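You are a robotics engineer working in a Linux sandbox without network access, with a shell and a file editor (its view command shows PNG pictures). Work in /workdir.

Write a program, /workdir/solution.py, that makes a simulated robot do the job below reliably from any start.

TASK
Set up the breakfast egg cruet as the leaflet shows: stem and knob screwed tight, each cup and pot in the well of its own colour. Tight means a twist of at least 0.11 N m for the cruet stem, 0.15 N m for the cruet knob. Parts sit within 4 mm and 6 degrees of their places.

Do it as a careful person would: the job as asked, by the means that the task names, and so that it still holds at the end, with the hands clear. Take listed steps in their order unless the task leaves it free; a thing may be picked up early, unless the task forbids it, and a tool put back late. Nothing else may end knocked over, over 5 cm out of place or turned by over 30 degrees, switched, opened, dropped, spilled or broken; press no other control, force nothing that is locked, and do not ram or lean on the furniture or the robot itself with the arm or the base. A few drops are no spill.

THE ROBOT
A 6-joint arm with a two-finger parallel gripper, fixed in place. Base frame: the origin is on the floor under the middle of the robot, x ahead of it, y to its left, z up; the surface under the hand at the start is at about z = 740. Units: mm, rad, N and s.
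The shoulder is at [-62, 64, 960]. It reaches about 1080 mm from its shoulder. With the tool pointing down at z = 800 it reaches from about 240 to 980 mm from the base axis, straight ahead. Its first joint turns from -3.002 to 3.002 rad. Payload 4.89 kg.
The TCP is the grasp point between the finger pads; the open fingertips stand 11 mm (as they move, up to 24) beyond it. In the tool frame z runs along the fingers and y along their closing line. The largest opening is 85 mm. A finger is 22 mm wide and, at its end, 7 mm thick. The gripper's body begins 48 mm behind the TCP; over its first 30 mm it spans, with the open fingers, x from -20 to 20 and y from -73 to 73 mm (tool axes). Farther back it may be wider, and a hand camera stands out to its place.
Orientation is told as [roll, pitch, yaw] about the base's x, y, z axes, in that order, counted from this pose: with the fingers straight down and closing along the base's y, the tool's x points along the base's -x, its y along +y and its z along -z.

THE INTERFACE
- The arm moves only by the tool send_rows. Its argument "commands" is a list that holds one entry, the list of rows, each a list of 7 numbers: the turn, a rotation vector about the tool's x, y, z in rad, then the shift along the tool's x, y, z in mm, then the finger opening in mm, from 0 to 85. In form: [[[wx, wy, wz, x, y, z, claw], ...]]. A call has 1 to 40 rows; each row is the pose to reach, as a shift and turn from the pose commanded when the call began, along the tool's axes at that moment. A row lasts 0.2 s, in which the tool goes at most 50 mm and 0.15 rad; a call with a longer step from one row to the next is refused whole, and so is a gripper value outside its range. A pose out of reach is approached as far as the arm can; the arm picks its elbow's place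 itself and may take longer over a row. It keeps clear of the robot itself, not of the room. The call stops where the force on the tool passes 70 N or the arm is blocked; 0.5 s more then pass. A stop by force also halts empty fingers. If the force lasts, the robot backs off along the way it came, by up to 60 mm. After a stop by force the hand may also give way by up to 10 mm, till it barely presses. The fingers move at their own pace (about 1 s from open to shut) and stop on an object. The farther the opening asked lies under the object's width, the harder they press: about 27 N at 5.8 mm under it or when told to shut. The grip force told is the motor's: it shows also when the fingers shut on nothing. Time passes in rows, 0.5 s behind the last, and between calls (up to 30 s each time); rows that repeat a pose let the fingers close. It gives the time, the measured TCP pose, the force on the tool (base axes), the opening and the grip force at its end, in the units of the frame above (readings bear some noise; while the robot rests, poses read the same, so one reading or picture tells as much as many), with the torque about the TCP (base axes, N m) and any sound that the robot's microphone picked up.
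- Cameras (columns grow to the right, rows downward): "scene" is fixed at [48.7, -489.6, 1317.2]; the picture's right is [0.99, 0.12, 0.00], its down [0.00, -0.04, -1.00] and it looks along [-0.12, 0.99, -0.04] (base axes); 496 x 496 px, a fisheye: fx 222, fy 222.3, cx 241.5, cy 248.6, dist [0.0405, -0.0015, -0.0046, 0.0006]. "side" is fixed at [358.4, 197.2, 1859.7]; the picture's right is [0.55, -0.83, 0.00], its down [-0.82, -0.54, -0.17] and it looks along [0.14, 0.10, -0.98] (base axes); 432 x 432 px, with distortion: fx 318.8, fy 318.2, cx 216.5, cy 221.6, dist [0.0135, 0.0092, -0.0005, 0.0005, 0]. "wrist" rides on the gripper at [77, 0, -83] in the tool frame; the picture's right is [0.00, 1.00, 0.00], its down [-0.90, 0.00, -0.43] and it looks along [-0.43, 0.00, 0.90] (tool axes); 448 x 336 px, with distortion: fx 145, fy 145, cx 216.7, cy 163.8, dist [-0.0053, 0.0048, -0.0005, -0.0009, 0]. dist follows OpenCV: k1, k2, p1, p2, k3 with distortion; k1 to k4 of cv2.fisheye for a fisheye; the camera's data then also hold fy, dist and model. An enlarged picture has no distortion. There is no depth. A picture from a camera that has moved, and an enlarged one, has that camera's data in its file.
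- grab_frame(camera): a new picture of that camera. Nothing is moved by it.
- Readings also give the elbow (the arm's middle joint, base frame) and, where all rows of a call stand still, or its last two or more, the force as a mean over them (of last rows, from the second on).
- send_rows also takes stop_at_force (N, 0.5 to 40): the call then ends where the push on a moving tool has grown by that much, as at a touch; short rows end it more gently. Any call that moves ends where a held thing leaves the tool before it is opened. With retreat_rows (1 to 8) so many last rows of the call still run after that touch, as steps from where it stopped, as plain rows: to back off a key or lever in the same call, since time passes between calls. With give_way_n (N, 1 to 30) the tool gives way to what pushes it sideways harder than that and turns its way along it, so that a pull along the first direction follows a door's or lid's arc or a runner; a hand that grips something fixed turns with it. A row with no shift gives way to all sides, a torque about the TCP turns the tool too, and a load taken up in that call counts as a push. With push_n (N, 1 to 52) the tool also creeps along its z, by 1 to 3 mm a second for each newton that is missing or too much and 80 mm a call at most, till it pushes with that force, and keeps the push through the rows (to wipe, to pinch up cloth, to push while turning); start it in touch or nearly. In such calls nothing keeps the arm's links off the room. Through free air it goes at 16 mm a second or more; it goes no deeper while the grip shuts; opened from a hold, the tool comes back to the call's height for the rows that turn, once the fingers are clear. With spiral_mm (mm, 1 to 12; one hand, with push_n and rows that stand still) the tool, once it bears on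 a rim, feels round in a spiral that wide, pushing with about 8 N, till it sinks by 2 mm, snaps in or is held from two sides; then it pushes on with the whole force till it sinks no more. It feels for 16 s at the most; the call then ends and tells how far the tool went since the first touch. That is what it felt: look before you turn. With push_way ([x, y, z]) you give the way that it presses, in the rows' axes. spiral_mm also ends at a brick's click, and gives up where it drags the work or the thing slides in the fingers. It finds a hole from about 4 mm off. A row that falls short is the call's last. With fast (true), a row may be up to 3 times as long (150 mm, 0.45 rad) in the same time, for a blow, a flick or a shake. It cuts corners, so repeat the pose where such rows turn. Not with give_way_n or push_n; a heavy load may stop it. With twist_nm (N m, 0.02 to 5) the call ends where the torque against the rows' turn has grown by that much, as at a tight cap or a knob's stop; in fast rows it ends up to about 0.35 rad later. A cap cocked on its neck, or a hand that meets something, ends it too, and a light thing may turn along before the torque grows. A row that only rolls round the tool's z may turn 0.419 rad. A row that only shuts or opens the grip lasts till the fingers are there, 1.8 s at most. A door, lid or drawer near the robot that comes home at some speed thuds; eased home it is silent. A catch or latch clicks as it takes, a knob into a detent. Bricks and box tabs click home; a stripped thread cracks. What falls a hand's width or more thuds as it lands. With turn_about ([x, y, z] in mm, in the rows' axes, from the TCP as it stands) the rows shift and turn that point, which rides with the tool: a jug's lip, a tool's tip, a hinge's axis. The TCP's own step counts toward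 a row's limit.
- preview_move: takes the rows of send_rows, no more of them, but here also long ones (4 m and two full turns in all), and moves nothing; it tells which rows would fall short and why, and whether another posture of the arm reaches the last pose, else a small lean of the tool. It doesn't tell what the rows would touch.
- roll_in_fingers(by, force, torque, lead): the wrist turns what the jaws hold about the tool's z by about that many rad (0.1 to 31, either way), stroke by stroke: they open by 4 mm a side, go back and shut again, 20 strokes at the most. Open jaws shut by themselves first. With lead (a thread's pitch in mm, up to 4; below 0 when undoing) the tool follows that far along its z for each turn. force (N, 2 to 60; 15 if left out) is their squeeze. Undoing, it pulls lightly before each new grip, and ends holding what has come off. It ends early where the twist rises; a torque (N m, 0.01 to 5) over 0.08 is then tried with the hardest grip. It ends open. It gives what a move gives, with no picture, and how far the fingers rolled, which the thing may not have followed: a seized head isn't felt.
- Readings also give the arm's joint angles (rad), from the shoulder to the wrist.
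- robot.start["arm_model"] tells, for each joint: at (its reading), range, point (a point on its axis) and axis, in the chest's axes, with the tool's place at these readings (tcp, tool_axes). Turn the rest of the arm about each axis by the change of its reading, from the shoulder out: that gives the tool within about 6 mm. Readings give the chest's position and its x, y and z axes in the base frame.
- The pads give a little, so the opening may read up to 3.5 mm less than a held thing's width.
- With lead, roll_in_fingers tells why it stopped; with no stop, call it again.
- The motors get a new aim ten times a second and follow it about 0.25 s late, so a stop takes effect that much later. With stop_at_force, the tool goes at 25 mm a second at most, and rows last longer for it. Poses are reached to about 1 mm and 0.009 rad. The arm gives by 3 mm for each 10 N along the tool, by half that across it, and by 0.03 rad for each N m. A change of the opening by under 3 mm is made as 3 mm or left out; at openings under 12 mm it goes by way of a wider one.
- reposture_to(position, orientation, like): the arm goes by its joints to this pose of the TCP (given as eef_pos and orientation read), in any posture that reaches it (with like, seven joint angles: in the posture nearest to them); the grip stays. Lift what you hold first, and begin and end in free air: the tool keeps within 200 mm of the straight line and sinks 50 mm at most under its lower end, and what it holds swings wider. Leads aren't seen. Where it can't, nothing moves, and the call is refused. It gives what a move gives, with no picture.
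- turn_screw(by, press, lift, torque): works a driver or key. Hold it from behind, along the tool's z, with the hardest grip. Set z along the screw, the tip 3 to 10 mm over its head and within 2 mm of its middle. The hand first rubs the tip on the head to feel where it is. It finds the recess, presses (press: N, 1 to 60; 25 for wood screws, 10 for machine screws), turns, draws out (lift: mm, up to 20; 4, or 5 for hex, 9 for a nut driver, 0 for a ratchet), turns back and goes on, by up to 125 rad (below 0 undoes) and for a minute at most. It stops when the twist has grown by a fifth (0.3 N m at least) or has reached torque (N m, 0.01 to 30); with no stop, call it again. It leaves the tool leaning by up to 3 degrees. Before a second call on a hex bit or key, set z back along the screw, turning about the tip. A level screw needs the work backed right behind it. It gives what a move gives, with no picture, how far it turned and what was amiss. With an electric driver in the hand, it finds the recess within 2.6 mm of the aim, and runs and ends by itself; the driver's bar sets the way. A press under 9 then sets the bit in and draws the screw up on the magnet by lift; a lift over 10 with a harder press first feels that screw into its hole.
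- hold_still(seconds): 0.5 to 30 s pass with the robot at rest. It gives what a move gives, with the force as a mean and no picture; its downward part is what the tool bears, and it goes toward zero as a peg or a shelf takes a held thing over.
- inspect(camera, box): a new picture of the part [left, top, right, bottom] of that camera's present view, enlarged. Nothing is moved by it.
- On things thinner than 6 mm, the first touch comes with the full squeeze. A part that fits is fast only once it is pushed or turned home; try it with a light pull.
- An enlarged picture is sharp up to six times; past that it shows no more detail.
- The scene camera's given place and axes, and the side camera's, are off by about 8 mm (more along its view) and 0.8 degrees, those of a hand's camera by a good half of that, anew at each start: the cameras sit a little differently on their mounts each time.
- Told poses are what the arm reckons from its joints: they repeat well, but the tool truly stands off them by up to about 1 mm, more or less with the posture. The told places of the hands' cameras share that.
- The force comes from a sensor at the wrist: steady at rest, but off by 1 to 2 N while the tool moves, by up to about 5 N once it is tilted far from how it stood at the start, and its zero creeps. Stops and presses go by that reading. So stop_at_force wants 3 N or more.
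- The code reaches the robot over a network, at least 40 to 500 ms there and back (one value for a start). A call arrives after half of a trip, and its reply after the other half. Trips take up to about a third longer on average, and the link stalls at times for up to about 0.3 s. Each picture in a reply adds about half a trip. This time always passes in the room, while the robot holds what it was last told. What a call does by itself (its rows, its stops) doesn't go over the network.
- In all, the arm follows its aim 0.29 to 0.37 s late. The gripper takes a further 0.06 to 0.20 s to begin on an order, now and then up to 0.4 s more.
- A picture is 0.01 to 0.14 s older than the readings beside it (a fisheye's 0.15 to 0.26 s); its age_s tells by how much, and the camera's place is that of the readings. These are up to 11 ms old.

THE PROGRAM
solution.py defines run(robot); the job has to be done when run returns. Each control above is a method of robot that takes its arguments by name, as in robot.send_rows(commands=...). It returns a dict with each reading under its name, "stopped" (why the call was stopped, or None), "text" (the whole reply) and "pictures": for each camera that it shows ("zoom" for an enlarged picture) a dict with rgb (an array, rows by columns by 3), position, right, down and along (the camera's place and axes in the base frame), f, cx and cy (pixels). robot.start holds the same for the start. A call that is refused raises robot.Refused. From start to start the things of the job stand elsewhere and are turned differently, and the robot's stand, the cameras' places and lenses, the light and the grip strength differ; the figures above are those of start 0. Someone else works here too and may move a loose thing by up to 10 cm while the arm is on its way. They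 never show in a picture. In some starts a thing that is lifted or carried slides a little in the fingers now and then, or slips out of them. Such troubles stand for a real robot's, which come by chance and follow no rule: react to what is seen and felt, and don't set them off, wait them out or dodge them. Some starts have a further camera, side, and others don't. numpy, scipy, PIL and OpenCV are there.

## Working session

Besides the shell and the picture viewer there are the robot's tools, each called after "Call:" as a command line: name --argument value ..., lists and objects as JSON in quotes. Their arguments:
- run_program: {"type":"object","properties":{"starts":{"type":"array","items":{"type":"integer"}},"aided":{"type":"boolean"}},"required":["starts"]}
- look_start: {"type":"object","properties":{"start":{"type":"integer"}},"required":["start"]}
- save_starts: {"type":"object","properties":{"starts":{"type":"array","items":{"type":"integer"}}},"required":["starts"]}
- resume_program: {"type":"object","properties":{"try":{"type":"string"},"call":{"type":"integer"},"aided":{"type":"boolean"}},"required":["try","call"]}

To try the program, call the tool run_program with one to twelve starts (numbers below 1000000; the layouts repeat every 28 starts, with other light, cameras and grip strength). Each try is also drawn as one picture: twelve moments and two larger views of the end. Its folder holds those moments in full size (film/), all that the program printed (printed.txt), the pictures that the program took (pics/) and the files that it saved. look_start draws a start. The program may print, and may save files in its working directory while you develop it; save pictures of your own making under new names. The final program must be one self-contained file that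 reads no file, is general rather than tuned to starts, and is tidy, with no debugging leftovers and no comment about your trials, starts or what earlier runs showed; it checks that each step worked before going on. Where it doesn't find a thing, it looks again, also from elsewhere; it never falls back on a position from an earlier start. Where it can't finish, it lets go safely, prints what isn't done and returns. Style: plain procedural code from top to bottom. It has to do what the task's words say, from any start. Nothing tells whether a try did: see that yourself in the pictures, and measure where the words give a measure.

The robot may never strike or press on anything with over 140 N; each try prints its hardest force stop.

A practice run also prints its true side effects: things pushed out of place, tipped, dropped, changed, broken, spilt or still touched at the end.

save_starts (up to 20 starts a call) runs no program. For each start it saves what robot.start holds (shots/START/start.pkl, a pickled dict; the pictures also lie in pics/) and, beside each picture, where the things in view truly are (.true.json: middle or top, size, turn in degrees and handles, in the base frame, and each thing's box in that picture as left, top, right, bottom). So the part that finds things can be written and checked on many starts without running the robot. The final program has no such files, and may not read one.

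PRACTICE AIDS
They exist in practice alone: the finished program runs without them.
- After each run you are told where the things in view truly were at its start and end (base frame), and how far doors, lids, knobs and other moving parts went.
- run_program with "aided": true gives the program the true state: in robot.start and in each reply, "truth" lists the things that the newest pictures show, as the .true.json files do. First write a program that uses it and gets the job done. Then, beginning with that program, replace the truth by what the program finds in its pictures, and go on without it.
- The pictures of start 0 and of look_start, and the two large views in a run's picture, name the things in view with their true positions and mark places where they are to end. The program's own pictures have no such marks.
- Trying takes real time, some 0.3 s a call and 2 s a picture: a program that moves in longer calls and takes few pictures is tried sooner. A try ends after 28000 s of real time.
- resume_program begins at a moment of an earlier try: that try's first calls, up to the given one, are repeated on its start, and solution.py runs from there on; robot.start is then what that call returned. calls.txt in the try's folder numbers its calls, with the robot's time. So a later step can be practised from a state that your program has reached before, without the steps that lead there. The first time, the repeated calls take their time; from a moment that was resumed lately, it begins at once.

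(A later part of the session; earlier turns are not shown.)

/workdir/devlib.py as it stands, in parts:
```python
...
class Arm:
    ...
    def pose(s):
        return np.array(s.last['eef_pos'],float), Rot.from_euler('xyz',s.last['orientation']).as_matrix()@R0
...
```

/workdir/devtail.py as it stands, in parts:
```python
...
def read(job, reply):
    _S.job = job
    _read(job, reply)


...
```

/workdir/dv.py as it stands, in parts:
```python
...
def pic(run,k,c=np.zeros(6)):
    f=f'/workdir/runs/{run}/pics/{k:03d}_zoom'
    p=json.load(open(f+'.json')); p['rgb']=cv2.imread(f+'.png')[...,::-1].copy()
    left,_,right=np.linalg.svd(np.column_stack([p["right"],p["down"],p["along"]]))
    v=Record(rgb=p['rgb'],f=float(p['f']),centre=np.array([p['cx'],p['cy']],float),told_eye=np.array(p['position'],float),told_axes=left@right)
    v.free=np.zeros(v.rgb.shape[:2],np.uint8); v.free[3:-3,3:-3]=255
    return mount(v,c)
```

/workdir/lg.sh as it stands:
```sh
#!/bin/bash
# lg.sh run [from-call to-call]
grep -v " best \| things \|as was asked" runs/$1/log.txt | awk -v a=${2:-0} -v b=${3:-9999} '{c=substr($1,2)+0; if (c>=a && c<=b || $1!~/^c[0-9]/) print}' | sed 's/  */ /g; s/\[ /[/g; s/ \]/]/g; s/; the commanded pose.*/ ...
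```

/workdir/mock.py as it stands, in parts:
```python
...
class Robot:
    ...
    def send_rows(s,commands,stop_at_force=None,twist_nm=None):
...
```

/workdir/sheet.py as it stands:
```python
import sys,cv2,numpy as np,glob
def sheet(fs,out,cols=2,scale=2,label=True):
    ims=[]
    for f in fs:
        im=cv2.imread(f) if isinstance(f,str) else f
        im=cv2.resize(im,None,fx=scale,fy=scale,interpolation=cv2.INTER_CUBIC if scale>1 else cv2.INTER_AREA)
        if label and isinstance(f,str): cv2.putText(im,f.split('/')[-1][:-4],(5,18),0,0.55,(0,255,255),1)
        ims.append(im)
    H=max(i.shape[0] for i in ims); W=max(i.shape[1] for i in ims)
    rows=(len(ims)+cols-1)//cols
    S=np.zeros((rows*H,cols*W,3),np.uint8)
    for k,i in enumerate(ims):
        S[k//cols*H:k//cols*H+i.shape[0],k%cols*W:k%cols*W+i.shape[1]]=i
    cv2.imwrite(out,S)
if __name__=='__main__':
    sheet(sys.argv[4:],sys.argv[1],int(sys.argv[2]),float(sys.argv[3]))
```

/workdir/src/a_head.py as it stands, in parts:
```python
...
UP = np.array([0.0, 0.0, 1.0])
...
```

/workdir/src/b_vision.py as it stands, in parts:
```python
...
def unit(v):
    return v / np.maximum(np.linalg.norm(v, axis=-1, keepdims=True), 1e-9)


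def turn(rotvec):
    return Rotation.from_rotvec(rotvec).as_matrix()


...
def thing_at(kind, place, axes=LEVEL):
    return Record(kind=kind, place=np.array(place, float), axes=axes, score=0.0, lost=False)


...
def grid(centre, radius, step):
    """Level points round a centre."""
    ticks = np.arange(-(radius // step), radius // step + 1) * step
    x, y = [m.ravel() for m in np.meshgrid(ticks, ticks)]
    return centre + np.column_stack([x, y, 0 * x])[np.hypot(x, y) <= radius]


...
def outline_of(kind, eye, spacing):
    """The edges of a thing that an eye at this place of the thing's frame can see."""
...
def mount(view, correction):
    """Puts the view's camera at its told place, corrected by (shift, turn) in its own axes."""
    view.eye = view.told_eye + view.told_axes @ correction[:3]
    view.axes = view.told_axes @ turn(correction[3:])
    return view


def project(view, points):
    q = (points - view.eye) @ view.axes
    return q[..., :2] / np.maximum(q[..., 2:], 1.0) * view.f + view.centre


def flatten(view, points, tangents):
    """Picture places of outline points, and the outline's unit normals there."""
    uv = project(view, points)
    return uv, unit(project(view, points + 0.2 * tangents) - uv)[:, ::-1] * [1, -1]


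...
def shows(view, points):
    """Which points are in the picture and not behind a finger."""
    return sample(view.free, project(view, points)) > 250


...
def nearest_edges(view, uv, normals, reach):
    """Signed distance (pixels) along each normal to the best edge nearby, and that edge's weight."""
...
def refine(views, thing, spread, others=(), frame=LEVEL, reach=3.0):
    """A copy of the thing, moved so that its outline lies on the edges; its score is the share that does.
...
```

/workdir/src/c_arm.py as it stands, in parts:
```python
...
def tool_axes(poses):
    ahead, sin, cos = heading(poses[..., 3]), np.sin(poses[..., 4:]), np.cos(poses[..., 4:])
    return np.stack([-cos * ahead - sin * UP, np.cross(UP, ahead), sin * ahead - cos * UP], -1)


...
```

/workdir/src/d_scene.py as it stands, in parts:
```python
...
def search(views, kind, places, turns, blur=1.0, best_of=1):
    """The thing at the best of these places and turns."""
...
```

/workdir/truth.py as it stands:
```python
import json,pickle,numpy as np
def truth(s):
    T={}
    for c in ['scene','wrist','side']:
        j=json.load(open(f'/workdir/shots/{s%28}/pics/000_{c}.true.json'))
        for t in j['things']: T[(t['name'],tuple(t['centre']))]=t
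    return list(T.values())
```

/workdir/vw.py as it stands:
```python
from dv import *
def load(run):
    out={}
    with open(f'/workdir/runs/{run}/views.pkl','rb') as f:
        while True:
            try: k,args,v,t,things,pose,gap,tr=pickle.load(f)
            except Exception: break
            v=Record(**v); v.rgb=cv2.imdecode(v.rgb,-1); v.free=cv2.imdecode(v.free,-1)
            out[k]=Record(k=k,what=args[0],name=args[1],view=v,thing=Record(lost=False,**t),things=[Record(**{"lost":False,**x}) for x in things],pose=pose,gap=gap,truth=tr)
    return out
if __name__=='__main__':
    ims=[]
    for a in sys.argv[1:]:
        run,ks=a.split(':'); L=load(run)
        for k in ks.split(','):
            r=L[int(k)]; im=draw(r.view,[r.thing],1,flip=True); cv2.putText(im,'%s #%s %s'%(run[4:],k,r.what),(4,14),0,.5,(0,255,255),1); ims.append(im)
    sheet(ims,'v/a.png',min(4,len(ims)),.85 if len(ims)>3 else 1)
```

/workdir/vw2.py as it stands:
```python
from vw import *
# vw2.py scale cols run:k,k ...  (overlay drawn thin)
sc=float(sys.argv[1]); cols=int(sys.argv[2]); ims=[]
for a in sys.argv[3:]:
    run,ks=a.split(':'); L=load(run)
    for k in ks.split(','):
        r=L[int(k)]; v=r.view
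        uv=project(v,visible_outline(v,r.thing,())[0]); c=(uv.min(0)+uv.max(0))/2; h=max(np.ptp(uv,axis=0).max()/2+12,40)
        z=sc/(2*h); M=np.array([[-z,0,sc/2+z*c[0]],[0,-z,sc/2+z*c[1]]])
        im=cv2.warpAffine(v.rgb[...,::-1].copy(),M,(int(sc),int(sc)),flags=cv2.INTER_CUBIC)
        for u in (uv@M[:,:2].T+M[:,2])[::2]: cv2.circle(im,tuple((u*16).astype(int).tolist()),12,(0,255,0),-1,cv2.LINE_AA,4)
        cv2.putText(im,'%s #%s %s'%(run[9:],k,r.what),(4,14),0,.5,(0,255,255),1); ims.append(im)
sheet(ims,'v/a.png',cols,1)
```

View /workdir/v/a.png

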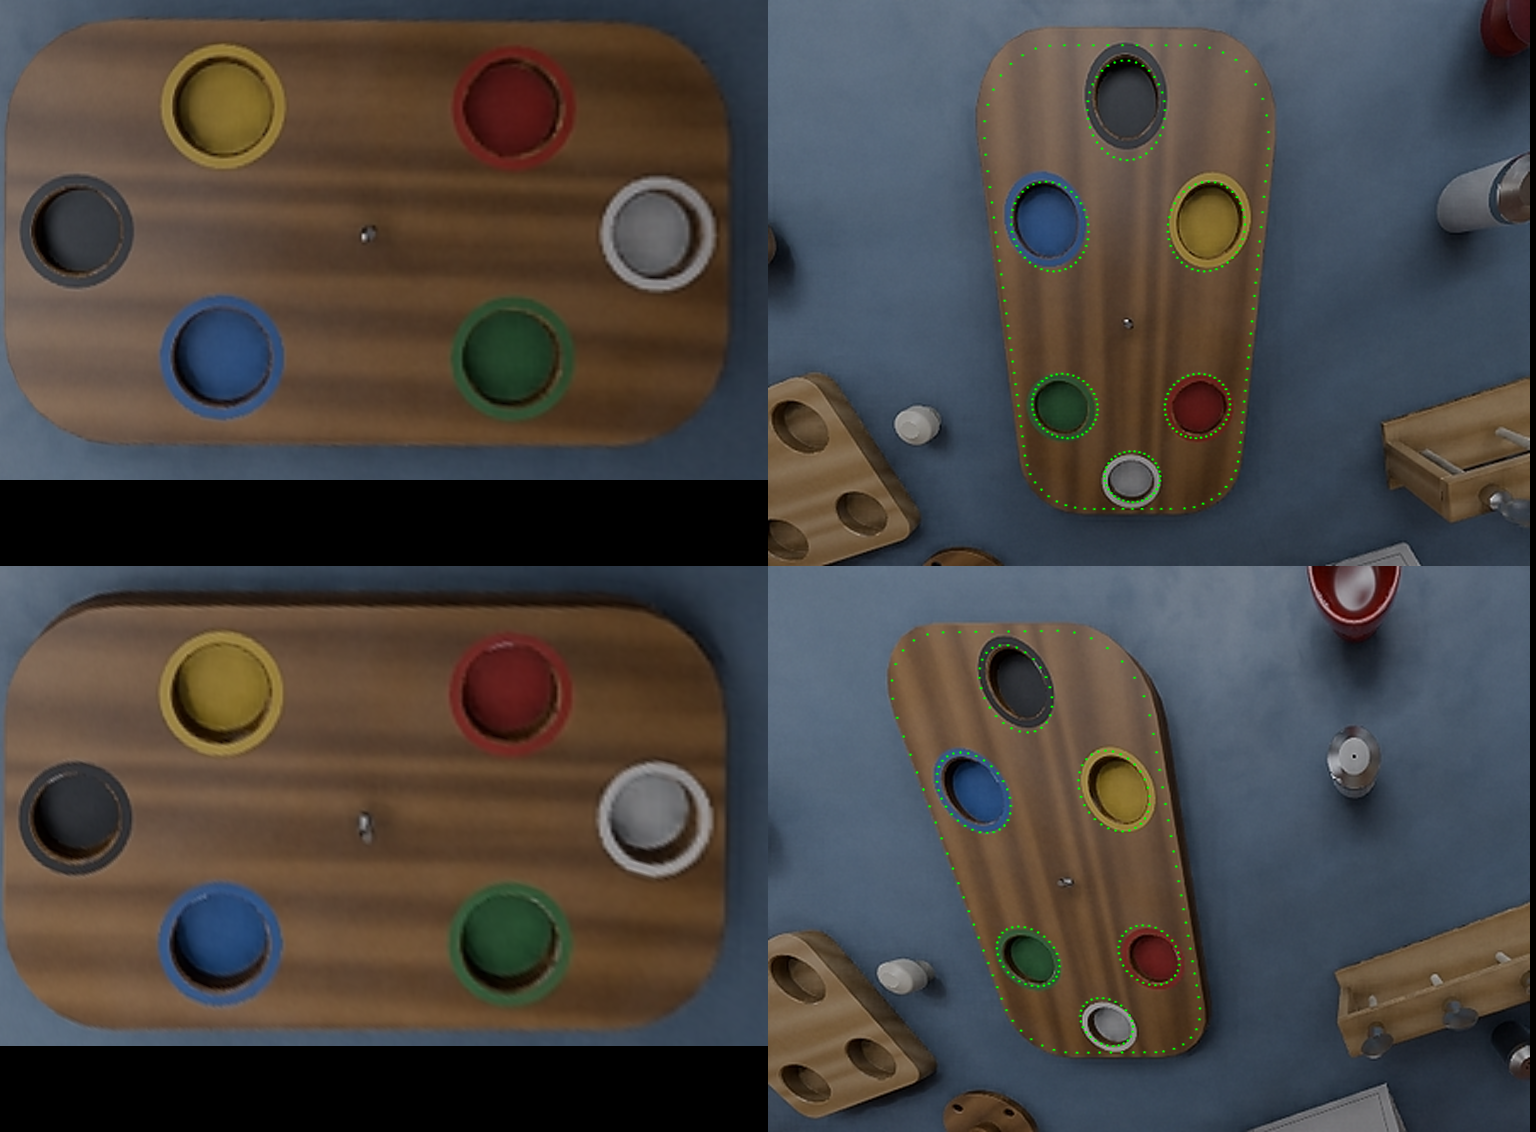

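```bash
cd /workdir && cat > t20.py <<'E'
from dv import *
def seen_of(views,base):
    outline=outline_of("wells",None,4.0); seen=[]
    for view in views:
        way=unit(view.eye-base.place)
        wells=search([view],"wells",np.vstack([grid(base.place+d*way,20,2) for d in range(-30,31,5)]),[base.axes],2.0)
        d=wells.place-base.place
        for spread in ([4,4,4,0,0,0.02],[2,2,4,0.02,0.02,0.02]): wells=refine([view],wells,spread)
        print('  ',d@view.axes,(wells.place-base.place)@view.axes,round(wells.score,2),round(np.linalg.norm(view.eye-base.place)))
        points=wells.place+outline[:,:3]@wells.axes.T
        uv,normals=flatten(view,points,outline[:,3:]@wells.axes.T)
        offsets,weights=nearest_edges(view,uv,normals,2.0)
        seen.append((view,uv+offsets[:,None]*normals,normals,weights*shows(view,points)))
    return outline,seen
def fit(outline,seen,base,foc):
    f0=[s[0].f for s in seen]
    def misfit(x):
        points=base.place+[x[6],x[7],0]+outline[:,:3]@(turn(x[8]*UP)@base.axes).T
        for s,f in zip(seen,f0): s[0].f=f*(1+x[9]*foc)
        misses=[((project(mount(view,x[:6]),points)-edges)*normals).sum(1)*weights for view,edges,normals,weights in seen]
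        return np.concatenate(misses+[x[:3]/8,x[3:6]/0.016,[x[9]/.03]])
    x=np.zeros(10)
    for w in (5.,.5): x=least_squares(misfit,x,loss='cauchy',f_scale=w,x_scale=[1,1,1,.01,.01,.01,1,1,.01,.01]).x
    m=np.median(abs(misfit(x))); misfit(np.zeros(10))
    print('foc',foc,x[:3],x[3:6]*57.3,x[6:8],'f%%',x[9]*100,'misfit',m)
import os,re
for run in sys.argv[1:]:
    ks=sorted(int(f[-12:-9]) for f in glob.glob(f'runs/{run}/pics/*_zoom.png'))
    L=open(f'runs/{run}/log.txt').read(); m=re.search(r'<base \[ *(\S+) +(\S+) .*?yaw (\S+)',L)
    base=thing_at('base',[float(m[1]),float(m[2]),740],turn(np.radians(float(m[3]))*UP))
    V=[pic(run,k) for k in ks[2:10]]
    o,s=seen_of(V,base); fit(o,s,base,0); fit(o,s,base,1)
E
python3 t20.py 020_start75 020_start63 020_start60
```

```text
   [  1.48  -0.48 -16.76] [  2.56  -1.5  -16.27] 0.95 345
   [  4.27  -0.12 -19.32] [  2.24  -1.92 -17.06] 0.95 440
   [  3.39  -0.85 -16.99] [  4.39  -1.41 -16.34] 0.95 344
   [  5.02  -0.66 -16.83] [  4.78  -0.33 -16.02] 0.95 205
   [  3.72  -0.49 -16.62] [  2.72  -0.56 -15.78] 0.94 206
   [  1.22   1.26 -15.49] [  2.37   0.97 -15.07] 0.96 210
   [  1.8    1.03 -15.94] [  2.16   0.41 -15.45] 0.95 347
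   [  3.13  -1.01 -15.44] [  1.97  -0.98 -15.84] 0.95 427
foc 0 [-4.15 -1.3  15.12] [-0.32  0.21 -0.12] [-0.58 -1.24] f%% 0.0 misfit 0.1198396182803144
foc 1 [-4.15 -1.3  15.1 ] [-0.32  0.21 -0.12] [-0.58 -1.24] f%% 0.008762432703792077 misfit 0.12130790187585049Traceback (most recent call last):
  File "/workdir/t20.py", line 31, in <module>
    V=[pic(run,k) for k in ks[2:10]]
       ~~~^^^^^^^
  File "/workdir/dv.py", line 24, in pic
    p=json.load(open(f+'.json')); p['rgb']=cv2.imread(f+'.png')[...,::-1].copy()
                ~~~~^^^^^^^^^^^
FileNotFoundError: [Errno 2] No such file or directory: '/workdir/runs/020_start63/pics/005_zoom.json'
```

```bash
cd /workdir && ./lg.sh 020_start60 120 290 | cut -c1-200
```

```text
c120 t342 lowered ring -0.42 [-0.3 0.02 -0.42 0 0] [-0.2 -0.1 0.6] 24.00 
c124 t346 seated ring <ring [504 275.1 846.8] yaw 36.8 s 0.69> [-0.01 -0.27 -1.24] 0.27 #14 | [-1 -0.2 1.2] tilt 0 yaw 38.0
c126 t351 confirm knob <knob [620.8 80.8 740.1] yaw 0.0 s 0.86> [0.53 0.48 0.15] [0.23 0.05 -0.09] #15 
c131 t360 closed knob 25.20 [0.08 -0.19 0.02 0 0] [0.3 -0.3 0.4] False 
c132 t360 taken knob <knob [620.4 80.3 740.1] yaw 0.0 s 0.68> [0.4 -0.35 0] #16 
c137 t373 hold knob 25.20 0.23 [0 0.2 0] 0.55 [0 0.8 1] SLID #17 
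c138 t373 board <base [503.7 275.4 740] yaw 36.7 s 0.86> [-0.27 0.05 0] #18 | [-0.7 0.6 0] tilt 0 yaw -143.0
c142 t381 lowered knob 8.81 [0.14 0.52 8.81 0 0] [-0.1 -0.1 0.1] 25.20 
c146 t384 hold knob 25.20 0.65 [0 0.1 0] 0.58 [0 0.2 -0.1] #19 
c147 t384 board <base [503.7 275.3 740] yaw 36.7 s 0.84> [-0.05 -0.09 0] #20 | [-0.7 0.7 0] tilt 0 yaw -143.0
c151 t392 lowered knob 8.61 [0.31 0.07 8.61 0.01 0] [0.4 -0.3 -0.1] 25.20 
c155 t396 hold knob 25.20 0.53 [0 -0.1 0] 0.56 [0 -0.1 0.4] SLID #21 
c156 t396 board <base [503.8 275.4 740] yaw 36.7 s 0.85> [0.1 0.1 0] #22 | [-0.8 0.6 0] tilt 0 yaw -143.0
c160 t404 lowered knob 8.42 [-0.42 -0.13 8.42 0 0] [0.2 -0.4 0.3] 25.20 
c164 t408 hold knob 25.20 0.30 [0 0 0] 0.59 [0 -0.3 -0.6] SLID #23 
c165 t408 board <base [503.7 275.6 740] yaw 36.7 s 0.83> [-0.08 0.19 0] #24 | [-0.7 0.4 0] tilt 0 yaw -143.0
c169 t415 lowered knob 10.43 [0.19 0.43 10.43 0 0] [0.7 -0.4 0.1] 25.20 
c173 t419 hold knob 25.20 0.57 [0 0.1 0] 0.50 [0 0.2 0.5] #25 
c174 t419 board <base [503.8 275.4 740] yaw 36.7 s 0.85> [0.07 -0.27 0] #26 | [-0.8 0.6 0] tilt 0 yaw -143.0
c177 t425 lowered knob 8.73 [-0.04 0.32 8.73 0 0] [1 -0.1 0.5] 25.20 
c181 t429 hold knob 25.20 0.43 [0 -0.1 0] 0.56 [0 0 0.7] SLID #27 
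c182 t429 board <base [503.6 275.7 740] yaw 36.7 s 0.83> [-0.17 0.37 0] #28 | [-0.6 0.3 0] tilt 0 yaw -143.0
c186 t437 lowered knob 9.00 [-0.15 0.25 9 0 0.01] [0.1 -0.4 0.7] 25.20 
c190 t441 hold knob 25.20 0.61 [0 0.1 0] 0.55 [0 0.1 -0.1] #29 
c191 t441 board <base [503.7 275.6 740] yaw 36.6 s 0.86> [0.15 -0.11 0] #30 | [-0.7 0.4 0] tilt 0 yaw -143.0
c195 t448 lowered knob 9.60 [-0.42 0.2 9.6 0 0.01] [0.4 0 0.1] 25.20 
c199 t452 hold knob 25.20 0.64 [0 0 0] 0.59 [0 0 0.1] #31 
c200 t452 board <base [503.9 275.5 740] yaw 36.6 s 0.84> [0.12 -0.14 0] #32 | [-0.9 0.5 0] tilt 0 yaw -143.0
c204 t460 lowered knob 9.20 [0.38 0.08 9.2 0 0] [0.7 -0.2 0.1] 25.20 
c208 t463 hold knob 25.20 0.25 [0 0 0] 0.57 [0 -0.1 -0.7] SLID #33 
c209 t463 board <base [503.7 275.6 740] yaw 36.7 s 0.86> [-0.14 0.12 0] #34 | [-0.7 0.4 0] tilt 0 yaw -143.0
c213 t471 lowered knob 10.20 [0.03 -0.14 10.2 0 0.01] [0.4 -0.1 0] 25.20 
c217 t475 hold knob 25.20 0.43 [0 0.2 0] 0.54 [0 0.3 0.5] SLID #35 
c218 t475 board <base [503.7 275.3 740] yaw 36.7 s 0.86> [-0.06 -0.3 0] #36 | [-0.7 0.7 0] tilt 0 yaw -143.0
c222 t482 lowered knob 9.24 [0.31 0.25 9.24 0 -0.01] [0.9 -0.8 0.2] 25.20 
c226 t486 hold knob 25.20 0.65 [0 -0.4 0] 0.59 [0 -0.4 -0.1] #37 
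c227 t486 board <base [503.7 275.7 740] yaw 36.7 s 0.83> [0.06 0.38 0] #38 | [-0.7 0.3 0] tilt 0 yaw -143.0
c231 t494 lowered knob 9.94 [0.1 0.12 9.94 0 0] [0.6 -0.2 0.4] 25.20 
c235 t498 hold knob 25.20 0.58 [0 0.4 0] 0.53 [0 0.4 -0.2] #39 
c236 t498 board <base [503.8 275.4 740] yaw 36.7 s 0.84> [0.08 -0.23 0] #40 | [-0.8 0.6 0] tilt 0 yaw -143.0
c238 t503 lowered knob 9.93 [0.38 0.25 9.93 0 0] [0.2 0.2 0.4] 25.20 
c243 t515 hold knob 25.20 0.36 [0 -0.4 0] 0.62 [0 -0.7 -0.4] SLID #41 
c247 t524 lowered knob -0.83 [0.14 -0.02 -0.83 0 0] [0.4 -0.8 0] 25.20 
c252 t530 confirm knob <knob [518.8 515.3 740.2] yaw 45.4 s 0.77> [0 -0.18 0.15] [0.24 0.05 -0.08] #42 
c259 t540 closed knob 25.20 [0 0.63 -0.18 0 0.01] [0.5 -0.7 0] False 
c260 t540 taken knob <knob [518.4 515.2 740.1] yaw 45.4 s 0.61> [0.4 -0.25 0] #43 
c264 t551 hold knob 25.20 0.18 [0 0 0] 0.50 [0 0.6 1.9] SLID #44 
c265 t551 board <base [503.8 275.4 740] yaw 36.7 s 0.84> [-0.03 -0.08 0] #45 | [-0.8 0.6 0] tilt 0 yaw -143.0
c269 t558 lowered knob 6.35 [-0.03 -0.01 6.35 0 0] [0.1 -0.6 -0.1] 25.20 
c273 t570 turned [1.5 3.8 4.4] [502.9 275.5 907.1 -2.6 0] None 
c276 t574 pulled True [-0.6 2.5 -0.4] [0.2 -0.1 0.1 0 0] 
c280 t646 rolled knob [503.5 275.8 903.6 -2.42 0] [0.2 0 0] None 
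c281 t713 rolled knob [503 275.4 903.6 -2.42 0] [0.9 -0.7 -0.1] None 
c282 t736 rolled knob [503.5 275.6 904.4 0.3 0] [0.7 0.2 -0.3] the twist at the wrist rose to the torque asked for 
c284 t742 tighten knob [0.6 -0.4 -0.1] 25.20 stopped in row 11: the torque grew by the amount asked
c287 t747 tighten knob [0.5 -0.5 -0.8] 25.20 stopped in row 3: the torque grew by the amount asked
```

```bash
cd /workdir && for s in 60 63 65 68 69 71 72 76 77 79 80; do echo "== $s: $(grep -h 'lowered knob\|lowered stem\|pulled' runs/020_start$s/log.txt | awk '{ if ($3=="pulled") printf "P:%s ", $4; else printf "%s:%s ", $4, $5}')"; done
```

```text
== 60: stem:3.81 P:True knob:8.81 knob:8.61 knob:8.42 knob:10.43 knob:8.73 knob:9.00 knob:9.60 knob:9.20 knob:10.20 knob:9.24 knob:9.94 knob:9.93 knob:-0.83 knob:6.35 P:True 
== 63: stem:4.03 P:True knob:-0.05 knob:7.06 P:True 
== 65: stem:9.20 stem:9.50 stem:8.00 stem:9.70 stem:1.80 P:True knob:5.72 P:True 
== 68: stem:4.04 P:True knob:7.17 P:True 
== 69: stem:3.88 P:True knob:0.79 knob:26.43 knob:0.77 knob:5.65 P:True 
== 71: stem:4.65 P:True knob:11.43 knob:7.53 P:True 
== 72: stem:4.23 P:True knob:6.88 P:True 
== 76: stem:2.74 P:True knob:-0.53 knob:8.60 knob:8.90 knob:9.20 knob:10.20 knob:5.20 P:True 
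== 77: stem:3.83 P:True 
== 79: stem:4.99 P:True knob:0.34 knob:6.51 P:True 
== 80: stem:4.02 P:True knob:6.68 P:True 
```

```bash
cd /workdir && python3 vw2.py 380 4 020_start60:16,17,43,44 020_start76:18,19 020_start65:2,3 020_start71:11,12 020_start69:19,20; ./lg.sh 020_start76 125 200 | cut -c1-150; ./lg.sh 020_start65 45 95 | cut -c1-150
```

```text
c130 t374 closed knob 25.20 [0.67 -0.22 0.07 0 0] [0.4 -0.9 0.7] False 
c131 t374 taken knob <knob [1008.6 137.8 740.1] yaw 0.0 s 0.79> [-0.28 -0.04 0] #15 
c134 t380 hold knob 25.20 0.49 [0 0 0] 0.76 [0 0.2 0.7] SLID #16 
c138 t390 lowered knob -0.53 [-0.22 0.4 -0.53 0 0] [0.7 -0.8 1.1] 25.20 
c143 t397 confirm knob <knob [848.3 20.7 740.1] yaw -7.7 s 0.89> [-0.47 0.45 0.08] [0.22 0.06 -0.14] #17 
c150 t408 closed knob 25.20 [0.18 -0.41 -0.31 0 0] [0.2 -0.1 -0.2] False 
c151 t408 taken knob <knob [848.3 20.3 740.1] yaw -7.7 s 0.74> [-0.05 -0.02 0] #18 
c155 t420 hold knob 25.20 0.33 [0 0.1 0] 0.60 [0 0.3 0.9] SLID #19 
c156 t420 board <base [549 275.2 740] yaw 31.9 s 0.86> [0.2 -0.01 0] #20 | [-1 0.8 0] tilt 0 yaw 32.0
c160 t429 lowered knob 8.60 [-0.37 0.02 8.6 0 0] [0.1 -0.4 0.3] 25.20 
c164 t433 hold knob 25.20 0.68 [0 -0.1 0] 0.61 [0 -0.1 0] #21 
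c165 t433 board <base [549 275.5 740] yaw 31.9 s 0.87> [0.01 0.22 0] #22 | [-1 0.5 0] tilt 0 yaw 32.0
c167 t439 lowered knob 8.90 [0.31 -0.24 8.9 0 0] [0.1 -0.4 0.4] 25.20 
c171 t443 hold knob 25.20 0.70 [0 -0.1 0] 0.60 [0 -0.1 -0.1] #23 
c172 t443 board <base [549 275.5 740] yaw 31.9 s 0.88> [0.02 -0.01 0] #24 | [-1 0.5 0] tilt 0 yaw 32.0
c175 t450 lowered knob 9.20 [0.07 -0.05 9.2 0 0] [0 0 0.1] 25.20 
c179 t454 hold knob 25.20 0.72 [0 -0.1 0] 0.62 [0 -0.1 0.3] #25 
c180 t454 board <base [549 275.7 740] yaw 31.9 s 0.87> [-0.05 0.21 0] #26 | [-1 0.3 0] tilt 0 yaw 32.0
c184 t462 lowered knob 10.20 [0.67 0.43 10.2 0 0] [0.3 0 0.7] 25.20 
c188 t467 hold knob 25.20 0.68 [0 0.3 0] 0.60 [0 0.3 0] #27 
c189 t467 board <base [548.7 275.4 740] yaw 31.9 s 0.88> [-0.24 -0.26 0] #28 | [-0.7 0.6 0] tilt 0 yaw 32.0
c192 t475 lowered knob 5.20 [0.77 -0.22 5.2 0 0] [1 0.3 0.5] 25.20 
c196 t487 turned [1.2 -5.7 6.5] [546.6 274 904.5 -2.63 0] None 
c199 t492 pulled True [-0.1 1.3 -0.3] [-0.2 1.7 0.3 0 0] 
c45 t116 confirm stem <stem [687.2 64.5 739.9] yaw 0.0 s 0.63> [-0.21 0.04 -0.08] [-0.07 -0.15 0.11] #1 
c50 t126 closed stem 22.00 [-0.13 -0.11 0.57 0 0] [0.4 0 0.3] False 
c51 t126 taken stem <stem [687.4 64.3 739.9] yaw 0.0 s 0.63> [-0.24 -0.12 0] #2 
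c51 t126 plan {np.int64(1): np.str_('lift'), np.int64(9): np.str_('travel'), np.int64(10): np.str_('travel'), np.int64(6): np.str_('lift')} 
c55 t138 hold stem 22.00 0.73 [0 0.2 0] 0.78 [0 0.2 1.4] SLID #3 
c56 t138 board <base [431.5 333.2 740] yaw 150.3 s 0.91> [-0.1 0.5 0] #4 | [-0.5 -0.2 0] tilt 0 yaw -30.0
c59 t146 lowered stem 9.20 [0.12 -0.01 9.2 0 0] [-0.2 -0.1 -0.5] 22.00 
c63 t151 hold stem 22.00 0.78 [0 0.1 0] 0.79 [0 0.1 0.8] SLID #5 
c64 t151 board <base [431.7 333.2 740] yaw 150.3 s 0.92> [0.17 0 0] #6 | [-0.7 -0.2 0] tilt 0 yaw -30.0
c66 t157 lowered stem 9.50 [0.99 0.57 9.5 0 0] [-0.6 0.1 -0.4] 22.00 
c70 t162 hold stem 22.00 0.85 [0 0.1 0] 0.78 [0 0.1 -0.3] #7 
c71 t162 board <base [431.6 333.3 740] yaw 150.3 s 0.92> [-0.09 0.13 0] #8 | [-0.6 -0.3 0] tilt 0 yaw -30.0
c75 t172 lowered stem 8.00 [0 0.7 8 0 0] [-1 0.5 -0.8] 22.00 
c79 t176 hold stem 22.00 0.84 [0 0 0] 0.77 [0 0 -0.4] #9 
c80 t176 board <base [431.7 333.1 740] yaw 150.3 s 0.92> [0.16 -0.22 0] #10 | [-0.7 -0.1 0] tilt 0 yaw -30.0
c84 t186 lowered stem 9.70 [0.21 0.1 9.7 0 -0.01] [-0.5 0.3 -0.1] 22.00 
c88 t190 hold stem 22.00 0.84 [0 -0.1 0] 0.77 [0 -0.1 -0.5] #11 
c89 t190 board <base [431.5 333.2 740] yaw 150.3 s 0.92> [-0.28 0.09 0] #12 | [-0.5 -0.2 0] tilt 0 yaw -30.0
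c92 t200 lowered stem 1.80 [-0.22 -0.51 1.8 0 0] [0.1 0.6 -3] 22.00 
```

View /workdir/v/a.png

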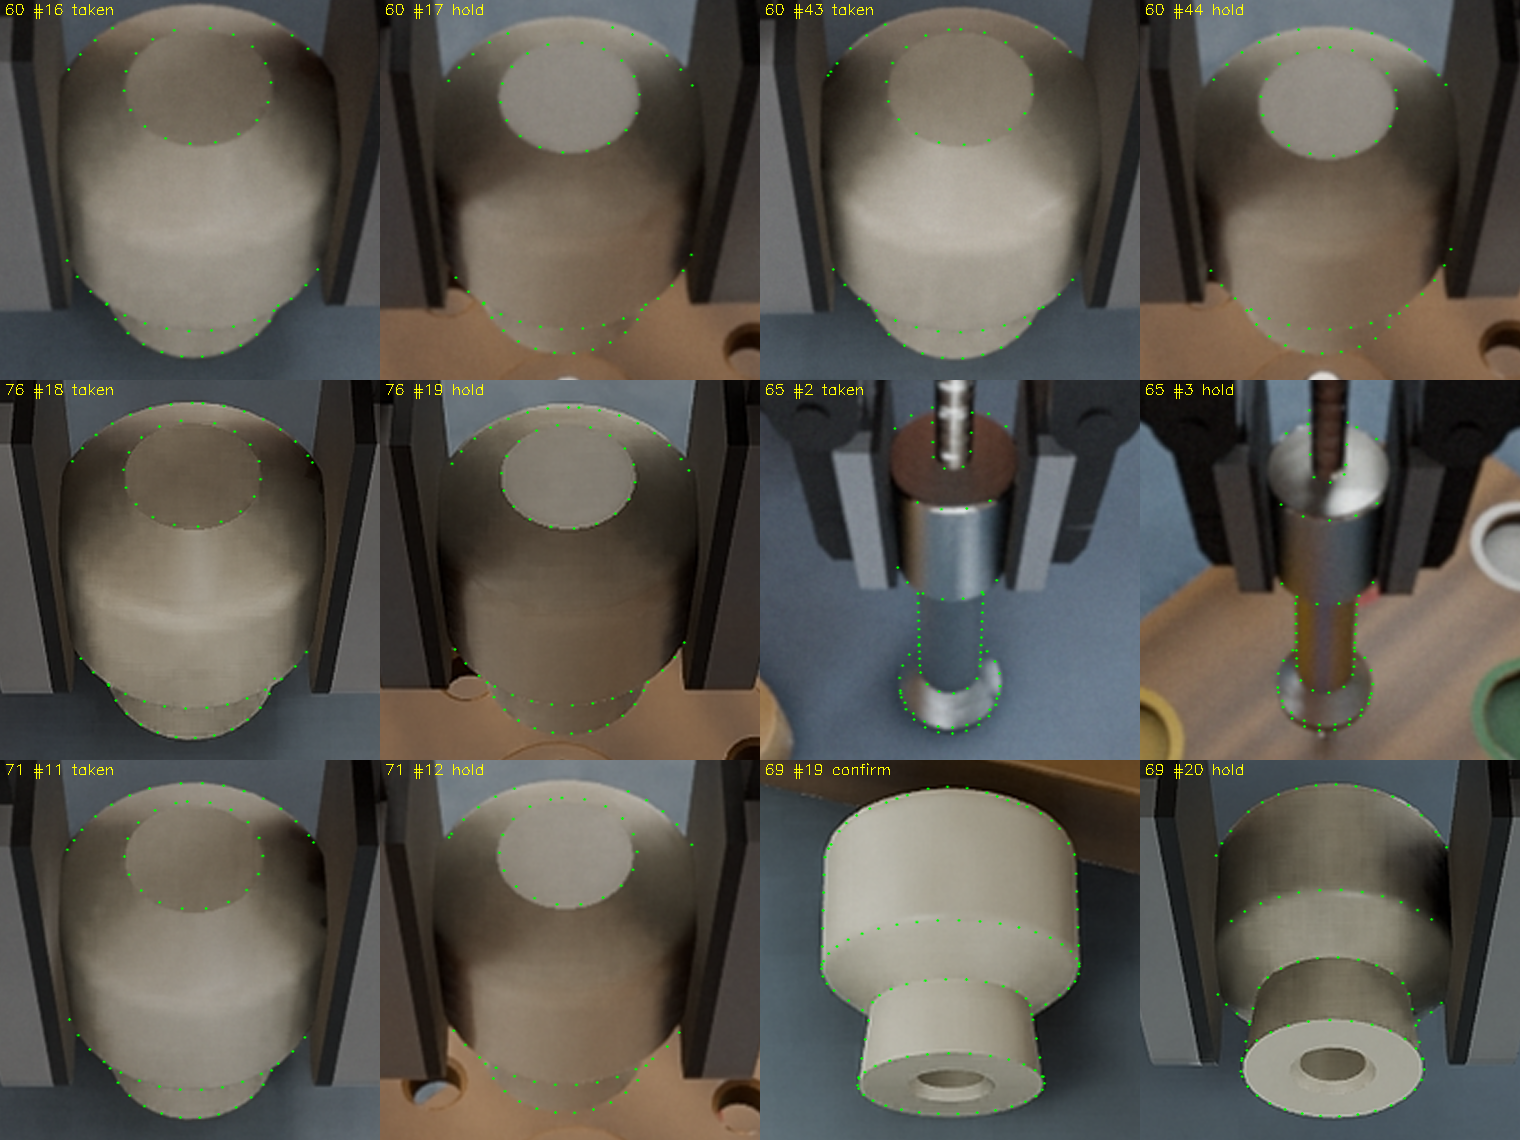

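```bash
cd /workdir && cat > t21.py <<'E'
from vw import *
for run in sys.argv[1:]:
    L=load(run); rel=[]
    for k,r in L.items():
        if r.what not in('hold','taken','confirm','board','support'): continue
        A=tool_axes(r.pose); e=(r.view.told_eye-r.pose[:3])@A; w=Rotation.from_matrix(A.T@r.view.told_axes).as_rotvec()
        rel.append((k,r.what,r.name[:10],e,w))
    m=np.median([x[3] for x in rel],0); mw=np.median([x[4] for x in rel],0)
    print(run,m,mw,'std',np.std([x[3] for x in rel],0))
    for k,w,n,e,ww in rel[:26]:
        if w in('hold','taken'): print('  ',k,w,n,e-m,(ww-mw)*1000)
E
python3 t21.py 020_start60 020_start65 | cut -c1-110; grep -n "^13[3-7] " runs/020_start60/full.txt | cut -c1-330
```

```text
020_start60 [ 76.87  -0.08 -83.05] [-0.35 -0.35  1.54] std [0.29 0.4  0.15]
   2 taken stem [-0.4  -0.3  -0.26] [ 1.29  0.41 -0.29]
   3 hold stem [-0.01  0.56  0.01] [-0.82  0.01  1.26]
   6 taken ring [-0.51 -0.2   0.05] [-0.87  0.61 -0.71]
   11 taken ring [-0.09  0.08  0.13] [ 1.57 -1.02 -1.01]
   12 hold ring [-0.52 -0.52  0.15] [-5.02  2.47  1.15]
   16 taken knob [-0.35 -0.44  0.05] [ 0.15 -1.15 -0.  ]
   17 hold knob [ 0.23  0.05 -0.21] [-3.47  3.89  0.98]
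   19 hold knob [ 0.02  0.12 -0.01] [-3.64  3.87  1.38]
   21 hold knob [0.36 0.05 0.01] [-3.67  3.53  2.36]
   23 hold knob [ 0.01  0.42 -0.12] [ 3.33 -2.91 -0.98]
   25 hold knob [ 0.2  -0.31  0.29] [-6.41  5.08  1.84]
   27 hold knob [0.33 0.47 0.1 ] [ 3.22 -2.35 -0.92]
   29 hold knob [0.31 0.57 0.1 ] [ 2.83 -2.76 -0.42]
020_start65 [ 76.93  -0.22 -83.09] [-0.35 -0.35  1.54] std [0.23 0.47 0.18]
   2 taken stem [-0.36 -0.4   0.14] [-4.35  2.57  0.13]
   3 hold stem [-0.02  0.    0.27] [-5.01  6.38  2.37]
   5 hold stem [0.31 0.78 0.16] [ 2.16 -0.78 -0.33]
   7 hold stem [ 0.06  0.74 -0.02] [ 1.25  0.02 -0.02]
   9 hold stem [ 0.15  0.76 -0.12] [1.3  0.   0.11]
   11 hold stem [-0.05  0.94 -0.16] [ 4.25 -1.62  0.58]
   14 taken ring [-0.03 -1.07 -0.15] [-5.27  2.39 -0.39]
   19 taken ring [-0.1   0.   -0.22] [ 2.67 -3.32 -2.07]
   20 hold ring [ 0.26 -0.14  0.04] [-1.35 -1.31 -1.27]
   24 taken knob [-0.06  0.16 -0.16] [ 0.88 -1.8  -1.07]
   25 hold knob [ 0.    0.86 -0.01] [0.07 1.27 1.  ]
   28 taken red cup [ 0.09  0.07 -0.03] [ 2.38 -2.84 -0.59]
   29 hold red cup [-0.12 -0.78 -0.17] [-2.33  1.16 -0.27]
133:133 send_rows {'commands': (6, [0.0, 0.0, -0.0, 0.0, 0.0, -25.0, 0.0]), 'stop_at_force': 12.0} -> time_s: 361.6 | eef_pos: [621.2, 80.4, 797.2] | orientation: [0.0, 0.0, -0.134] | wrist_force: [0.4, -0.2, -0.8] | ft_torque: [0.05, 0.04, 0.0] | finger_gap: 25.2 | gripper_force: 36.7 | joint angles: [-0.096, 0.478, 0.0, 1.955,
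134:134 send_rows {'commands': (20, [0.0, 0.0, -1.17, 96.15, 45.22, -142.75, 0.0])} -> time_s: 366.3 | eef_pos: [530.9, 137.8, 939.0] | orientation: [-0.001, 0.004, 1.039] | wrist_force: [0.6, -0.4, -0.5] | ft_torque: [0.08, 0.04, 0.01] | finger_gap: 25.2 | gripper_force: 36.6 | joint angles: [0.009, 0.086, 0.0, 2.026, 2.112, 1.
135:135 send_rows {'commands': (20, [0.0, -0.0, -2.23, -68.94, 111.76, -1.34, 0.0])} -> time_s: 371.0 | eef_pos: [468.9, 253.7, 940.4] | orientation: [-0.009, 0.002, -3.011] | wrist_force: [0.6, -0.8, -0.3] | ft_torque: [0.14, 0.05, 0.02] | finger_gap: 25.2 | gripper_force: 36.5 | joint angles: [0.269, 0.058, 0.0, 2.054, 2.115, 
136:136 send_rows {'commands': (6, [-0.01, -0.0, 0.0, 37.11, -16.57, 0.67, 0.0])} -> time_s: 372.9 | eef_pos: [503.5, 275.1, 940.2] | orientation: [0.006, -0.002, -3.011] | wrist_force: [0.3, -0.6, -0.5] | mean force: [0.42, -0.34, -0.58] | ft_torque: [0.11, 0.01, 0.02] | finger_gap: 25.2 | gripper_force: 37.1 | joint angles: [0
137:137 inspect {'camera': 'wrist', 'box': [159, 156, 273, 241]} -> 3.90 times; it has an f, cx and cy of its own
```

```bash
cd /workdir && cat > t21.py <<'E'
from vw import *
for run in sys.argv[1:]:
    L=load(run); rel=[]
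    for k,r in L.items():
        if r.what not in('hold','taken','confirm','board','support'): continue
        A=tool_axes(r.pose); e=(r.view.told_eye-r.pose[:3])@A; w=Rotation.from_matrix(A.T@r.view.told_axes).as_rotvec()
        rel.append((k,r.what,r.name[:10],e,w,r.view.told_eye,r.pose))
    m=np.median([x[3] for x in rel],0); mw=np.median([x[4] for x in rel],0)
    for k,w,n,e,ww,eye,pose in rel[11:32]:
        print('  ',k,w,n,e-m,(ww-mw)*1000,eye,pose[:3])
E
python3 t21.py 020_start60 | cut -c1-150; grep  "^1\(39\|4[0-9]\) " runs/020_start60/full.txt | sed 's/wrist_force.*//' | cut -c1-230
```

```text
   16 taken knob [-0.35 -0.44  0.05] [ 0.15 -1.15 -0.  ] [545.   90.3 855.1] [620.9  80.6 772.1]
   17 hold knob [ 0.23  0.05 -0.21] [-3.47  3.89  0.98] [ 580.1  285.2 1023.3] [503.5 275.1 940.2]
   18 board <base [503 [ 0.23  0.05 -0.31] [-3.47  3.89  0.98] [ 580.1  285.2 1023.4] [503.5 275.1 940.2]
   19 hold knob [ 0.02  0.12 -0.01] [-3.64  3.87  1.38] [ 579.6  286.2 1023.6] [503.2 276.2 940.7]
   20 board <base [503 [ 0.02  0.12 -0.01] [-3.6   3.89  1.44] [ 579.6  286.2 1023.6] [503.2 276.2 940.7]
   21 hold knob [0.36 0.05 0.01] [-3.67  3.53  2.36] [ 580.   285.4 1023.6] [503.2 275.2 940.8]
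   22 board <base [503 [0.36 0.05 0.01] [-3.63  3.49  2.37] [ 580.   285.4 1023.6] [503.2 275.2 940.8]
   23 hold knob [ 0.01  0.42 -0.12] [ 3.33 -2.91 -0.98] [ 579.3  284.2 1024.7] [503.3 274.4 941.3]
   24 board <base [503 [ 0.01  0.42 -0.12] [ 3.21 -2.95 -0.93] [ 579.3  284.2 1024.7] [503.3 274.4 941.3]
   25 hold knob [ 0.2  -0.31  0.29] [-6.41  5.08  1.84] [ 580.9  286.6 1023.7] [504.4 276.  941.1]
   26 board <base [503 [ 0.2  -0.31  0.19] [-6.37  5.04  1.83] [ 580.9  286.6 1023.8] [504.4 276.  941.1]
   27 hold knob [0.33 0.47 0.1 ] [ 3.22 -2.35 -0.92] [ 577.8  285.6 1023.6] [501.4 275.8 940.5]
   28 board <base [503 [0.33 0.47 0.  ] [ 3.28 -2.34 -0.86] [ 577.8  285.6 1023.7] [501.4 275.8 940.5]
   29 hold knob [0.31 0.57 0.1 ] [ 2.83 -2.76 -0.42] [ 580.5  284.6 1024.5] [504.1 274.9 941.4]
   30 board <base [503 [0.31 0.57 0.1 ] [ 2.83 -2.76 -0.42] [ 580.5  284.6 1024.5] [504.1 274.9 941.4]
   31 hold knob [0.41 0.58 0.1 ] [ 2.97 -2.79 -0.57] [ 578.4  287.8 1024.7] [501.9 278.1 941.6]
   32 board <base [503 [0.41 0.58 0.1 ] [ 2.92 -2.85 -0.58] [ 578.4  287.8 1024.7] [501.9 278.1 941.6]
   33 hold knob [ 0.02  0.53 -0.1 ] [ 3.47 -3.08 -0.75] [ 578.4  283.6 1024.7] [502.3 273.9 941.4]
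   34 board <base [503 [ 0.02  0.53 -0.1 ] [ 3.47 -3.08 -0.75] [ 578.4  283.6 1024.7] [502.3 273.9 941.4]
   35 hold knob [ 0.32  0.13 -0.07] [-3.03  3.16  1.43] [ 581.4  286.8 1024.1] [505.3 276.7 940.6]
   36 board <base [503 [ 0.42  0.15 -0.07] [-3.03  3.16  1.43] [ 581.5  286.8 1024.1] [505.3 276.7 940.6]
139 send_rows {'commands': (7, [0.01, 0.0, -0.0, -0.2, -0.85, 22.2, 0.0]), 'stop_at_force': 4.0} -> time_s: 375.6 | eef_pos: [503.4, 275.0, 918.2] | orientation: [0.002, 0.007, -3.01] | 
140 send_rows {'commands': (2, [0.0, -0.01, 0.0, -0.13, -0.81, 0.2, 0.0])} -> time_s: 376.8 | eef_pos: [503.2, 276.1, 918.1] | orientation: [-0.004, -0.006, -3.01] | 
141 send_rows {'commands': (2, [-0.0, 0.01, 0.0, -0.08, 0.31, 0.11, 0.0])} -> time_s: 377.8 | eef_pos: [503.2, 276.1, 918.1] | orientation: [0.005, -0.002, -3.011] | 
142 send_rows {'commands': (19, [0.0, 0.0, -0.0, -0.04, 0.21, 20.51, 0.0]), 'stop_at_force': 4.0} -> time_s: 380.6 | eef_pos: [503.3, 276.3, 909.8] | orientation: [-0.007, 0.004, -3.011] | 
143 send_rows {'commands': (2, [0.0, 0.0, 0.0, 0.0, 0.0, 0.0, 0.0])} -> time_s: 381.7 | eef_pos: [503.3, 276.3, 909.9] | orientation: [-0.007, 0.004, -3.011] | 
144 send_rows {'commands': (4, [-0.01, 0.0, -0.0, 0.12, -0.22, -31.09, 0.0])} -> time_s: 383.1 | eef_pos: [503.1, 276.1, 940.9] | orientation: [0.002, 0.005, -3.011] | 
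145 send_rows {'commands': (3, [0.0, -0.0, -0.0, 0.02, 0.32, -0.09, 0.0])} -> time_s: 384.5 | eef_pos: [503.2, 276.2, 940.7] | orientation: [0.005, -0.002, -3.011] | 
146 inspect {'camera': 'wrist', 'box': [160, 155, 273, 240]} -> 3.90 times; it has an f, cx and cy of its own
147 inspect {'camera': 'wrist', 'box': [40, 0, 400, 270]} -> 1.23 times; it has an f, cx and cy of its own
148 send_rows {'commands': (7, [0.0, 0.0, -0.0, -0.11, 0.24, 22.71, 0.0]), 'stop_at_force': 4.0} -> time_s: 387.2 | eef_pos: [503.4, 275.8, 918.2] | orientation: [-0.004, -0.005, -3.01] | 
149 send_rows {'commands': (2, [-0.0, 0.01, 0.0, -0.3, -0.07, 0.21, 0.0])} -> time_s: 388.2 | eef_pos: [503.3, 275.8, 918.4] | orientation: [0.002, 0.007, -3.02] | 
```

```bash
cd /workdir && cat > solution.py <<'E'
import numpy as np
def run(robot):
    f=open('log.txt','w')
    def go(tag,row,n=2):
        r=robot.send_rows(commands=[[list(row)+[85.0]]*n])
        print(tag,r['eef_pos'],r['orientation'],r['joint angles'],file=f,flush=True); return r
    robot.send_rows(commands=[[[0,0,0.1*k,-10.0*k,-8.0*k,6.0*k,85.0] for k in range(1,21)]])
    go('start',[0]*6)
    for name,i,step,n in (('rx',0,0.002,12),('ry',1,0.002,12),('x',3,0.2,12),('z',5,0.2,12),('rx-',0,-0.002,12),('x-',3,-0.2,12)):
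        for k in range(n):
            row=[0.0]*6; row[i]=step; go(name,row)
    for k in range(4):
        go('up',[0,0,0,0,0,-20.0]); go('down',[0,0,0,0,0,20.0]); go('still',[0]*6)
E
```

```text
(no output)
```

Call:
run_program --starts '[60]' --aided true

```text
start 60: the program ran to its end; ended at 97 s after 86 calls; force stops 0; side effects: none; picture: runs/021_start60/film.png
truly, at the start (base frame, mm): cruet base middle [504.0, 276.0, 755.0], turned -143.0 degrees; spoon ring middle [881.0, 246.0, 750.0], turned 56.0 degrees; red egg cup middle [321.0, 454.0, 763.0], turned -93.0 degrees; boiled egg middle [844.0, 153.0, 768.0], turned 132.0 degrees; egg spoon middle [336.0, 735.0, 812.0], turned -56.0 degrees; yellow egg cup middle [201.0, 523.0, 763.0], turned 57.0 degrees; boiled egg middle [520.0, 86.0, 768.0], turned 149.0 degrees; egg spoon middle [366.0, 690.0, 812.0], turned -56.0 degrees; green egg cup middle [427.0, 434.0, 763.0], turned -37.0 degrees; boiled egg middle [867.0, 27.0, 768.0], turned 33.0 degrees; egg spoon middle [397.0, 646.0, 812.0], turned -56.0 degrees; blue egg cup middle [112.0, 550.0, 763.0], turned 139.0 degrees; boiled egg middle [939.0, 147.0, 768.0], turned 139.0 degrees; egg spoon middle [427.0, 601.0, 812.0], turned -56.0 degrees; salt pot middle [549.0, 784.0, 770.0], turned 30.0 degrees; pepper pot middle [135.0, 412.0, 770.0], turned -142.0 degrees
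truly, at the end (base frame, mm): cruet base middle [504.0, 276.0, 755.0], turned -143.0 degrees; spoon ring middle [881.0, 246.0, 750.0], turned 56.0 degrees; red egg cup middle [321.0, 454.0, 763.0], turned -93.0 degrees; boiled egg middle [844.0, 153.0, 768.0], turned 132.0 degrees; egg spoon middle [336.0, 735.0, 812.0], turned -56.0 degrees; yellow egg cup middle [201.0, 523.0, 763.0], turned 57.0 degrees; boiled egg middle [520.0, 86.0, 768.0], turned 149.0 degrees; egg spoon middle [366.0, 690.0, 812.0], turned -56.0 degrees; green egg cup middle [427.0, 434.0, 763.0], turned -37.0 degrees; boiled egg middle [867.0, 27.0, 768.0], turned 33.0 degrees; egg spoon middle [397.0, 646.0, 812.0], turned -56.0 degrees; blue egg cup middle [112.0, 550.0, 763.0], turned 139.0 degrees; boiled egg middle [939.0, 147.0, 768.0], turned 139.0 degrees; egg spoon middle [427.0, 601.0, 812.0], turned -56.0 degrees; salt pot middle [549.0, 784.0, 770.0], turned 30.0 degrees; pepper pot middle [135.0, 412.0, 770.0], turned -142.0 degrees
```

```bash
cd /workdir && cut -c1-62 runs/021_start60/log.txt | paste - - | column -t | sed 's/  */ /g'
```

```text
bash: column: command not found
```

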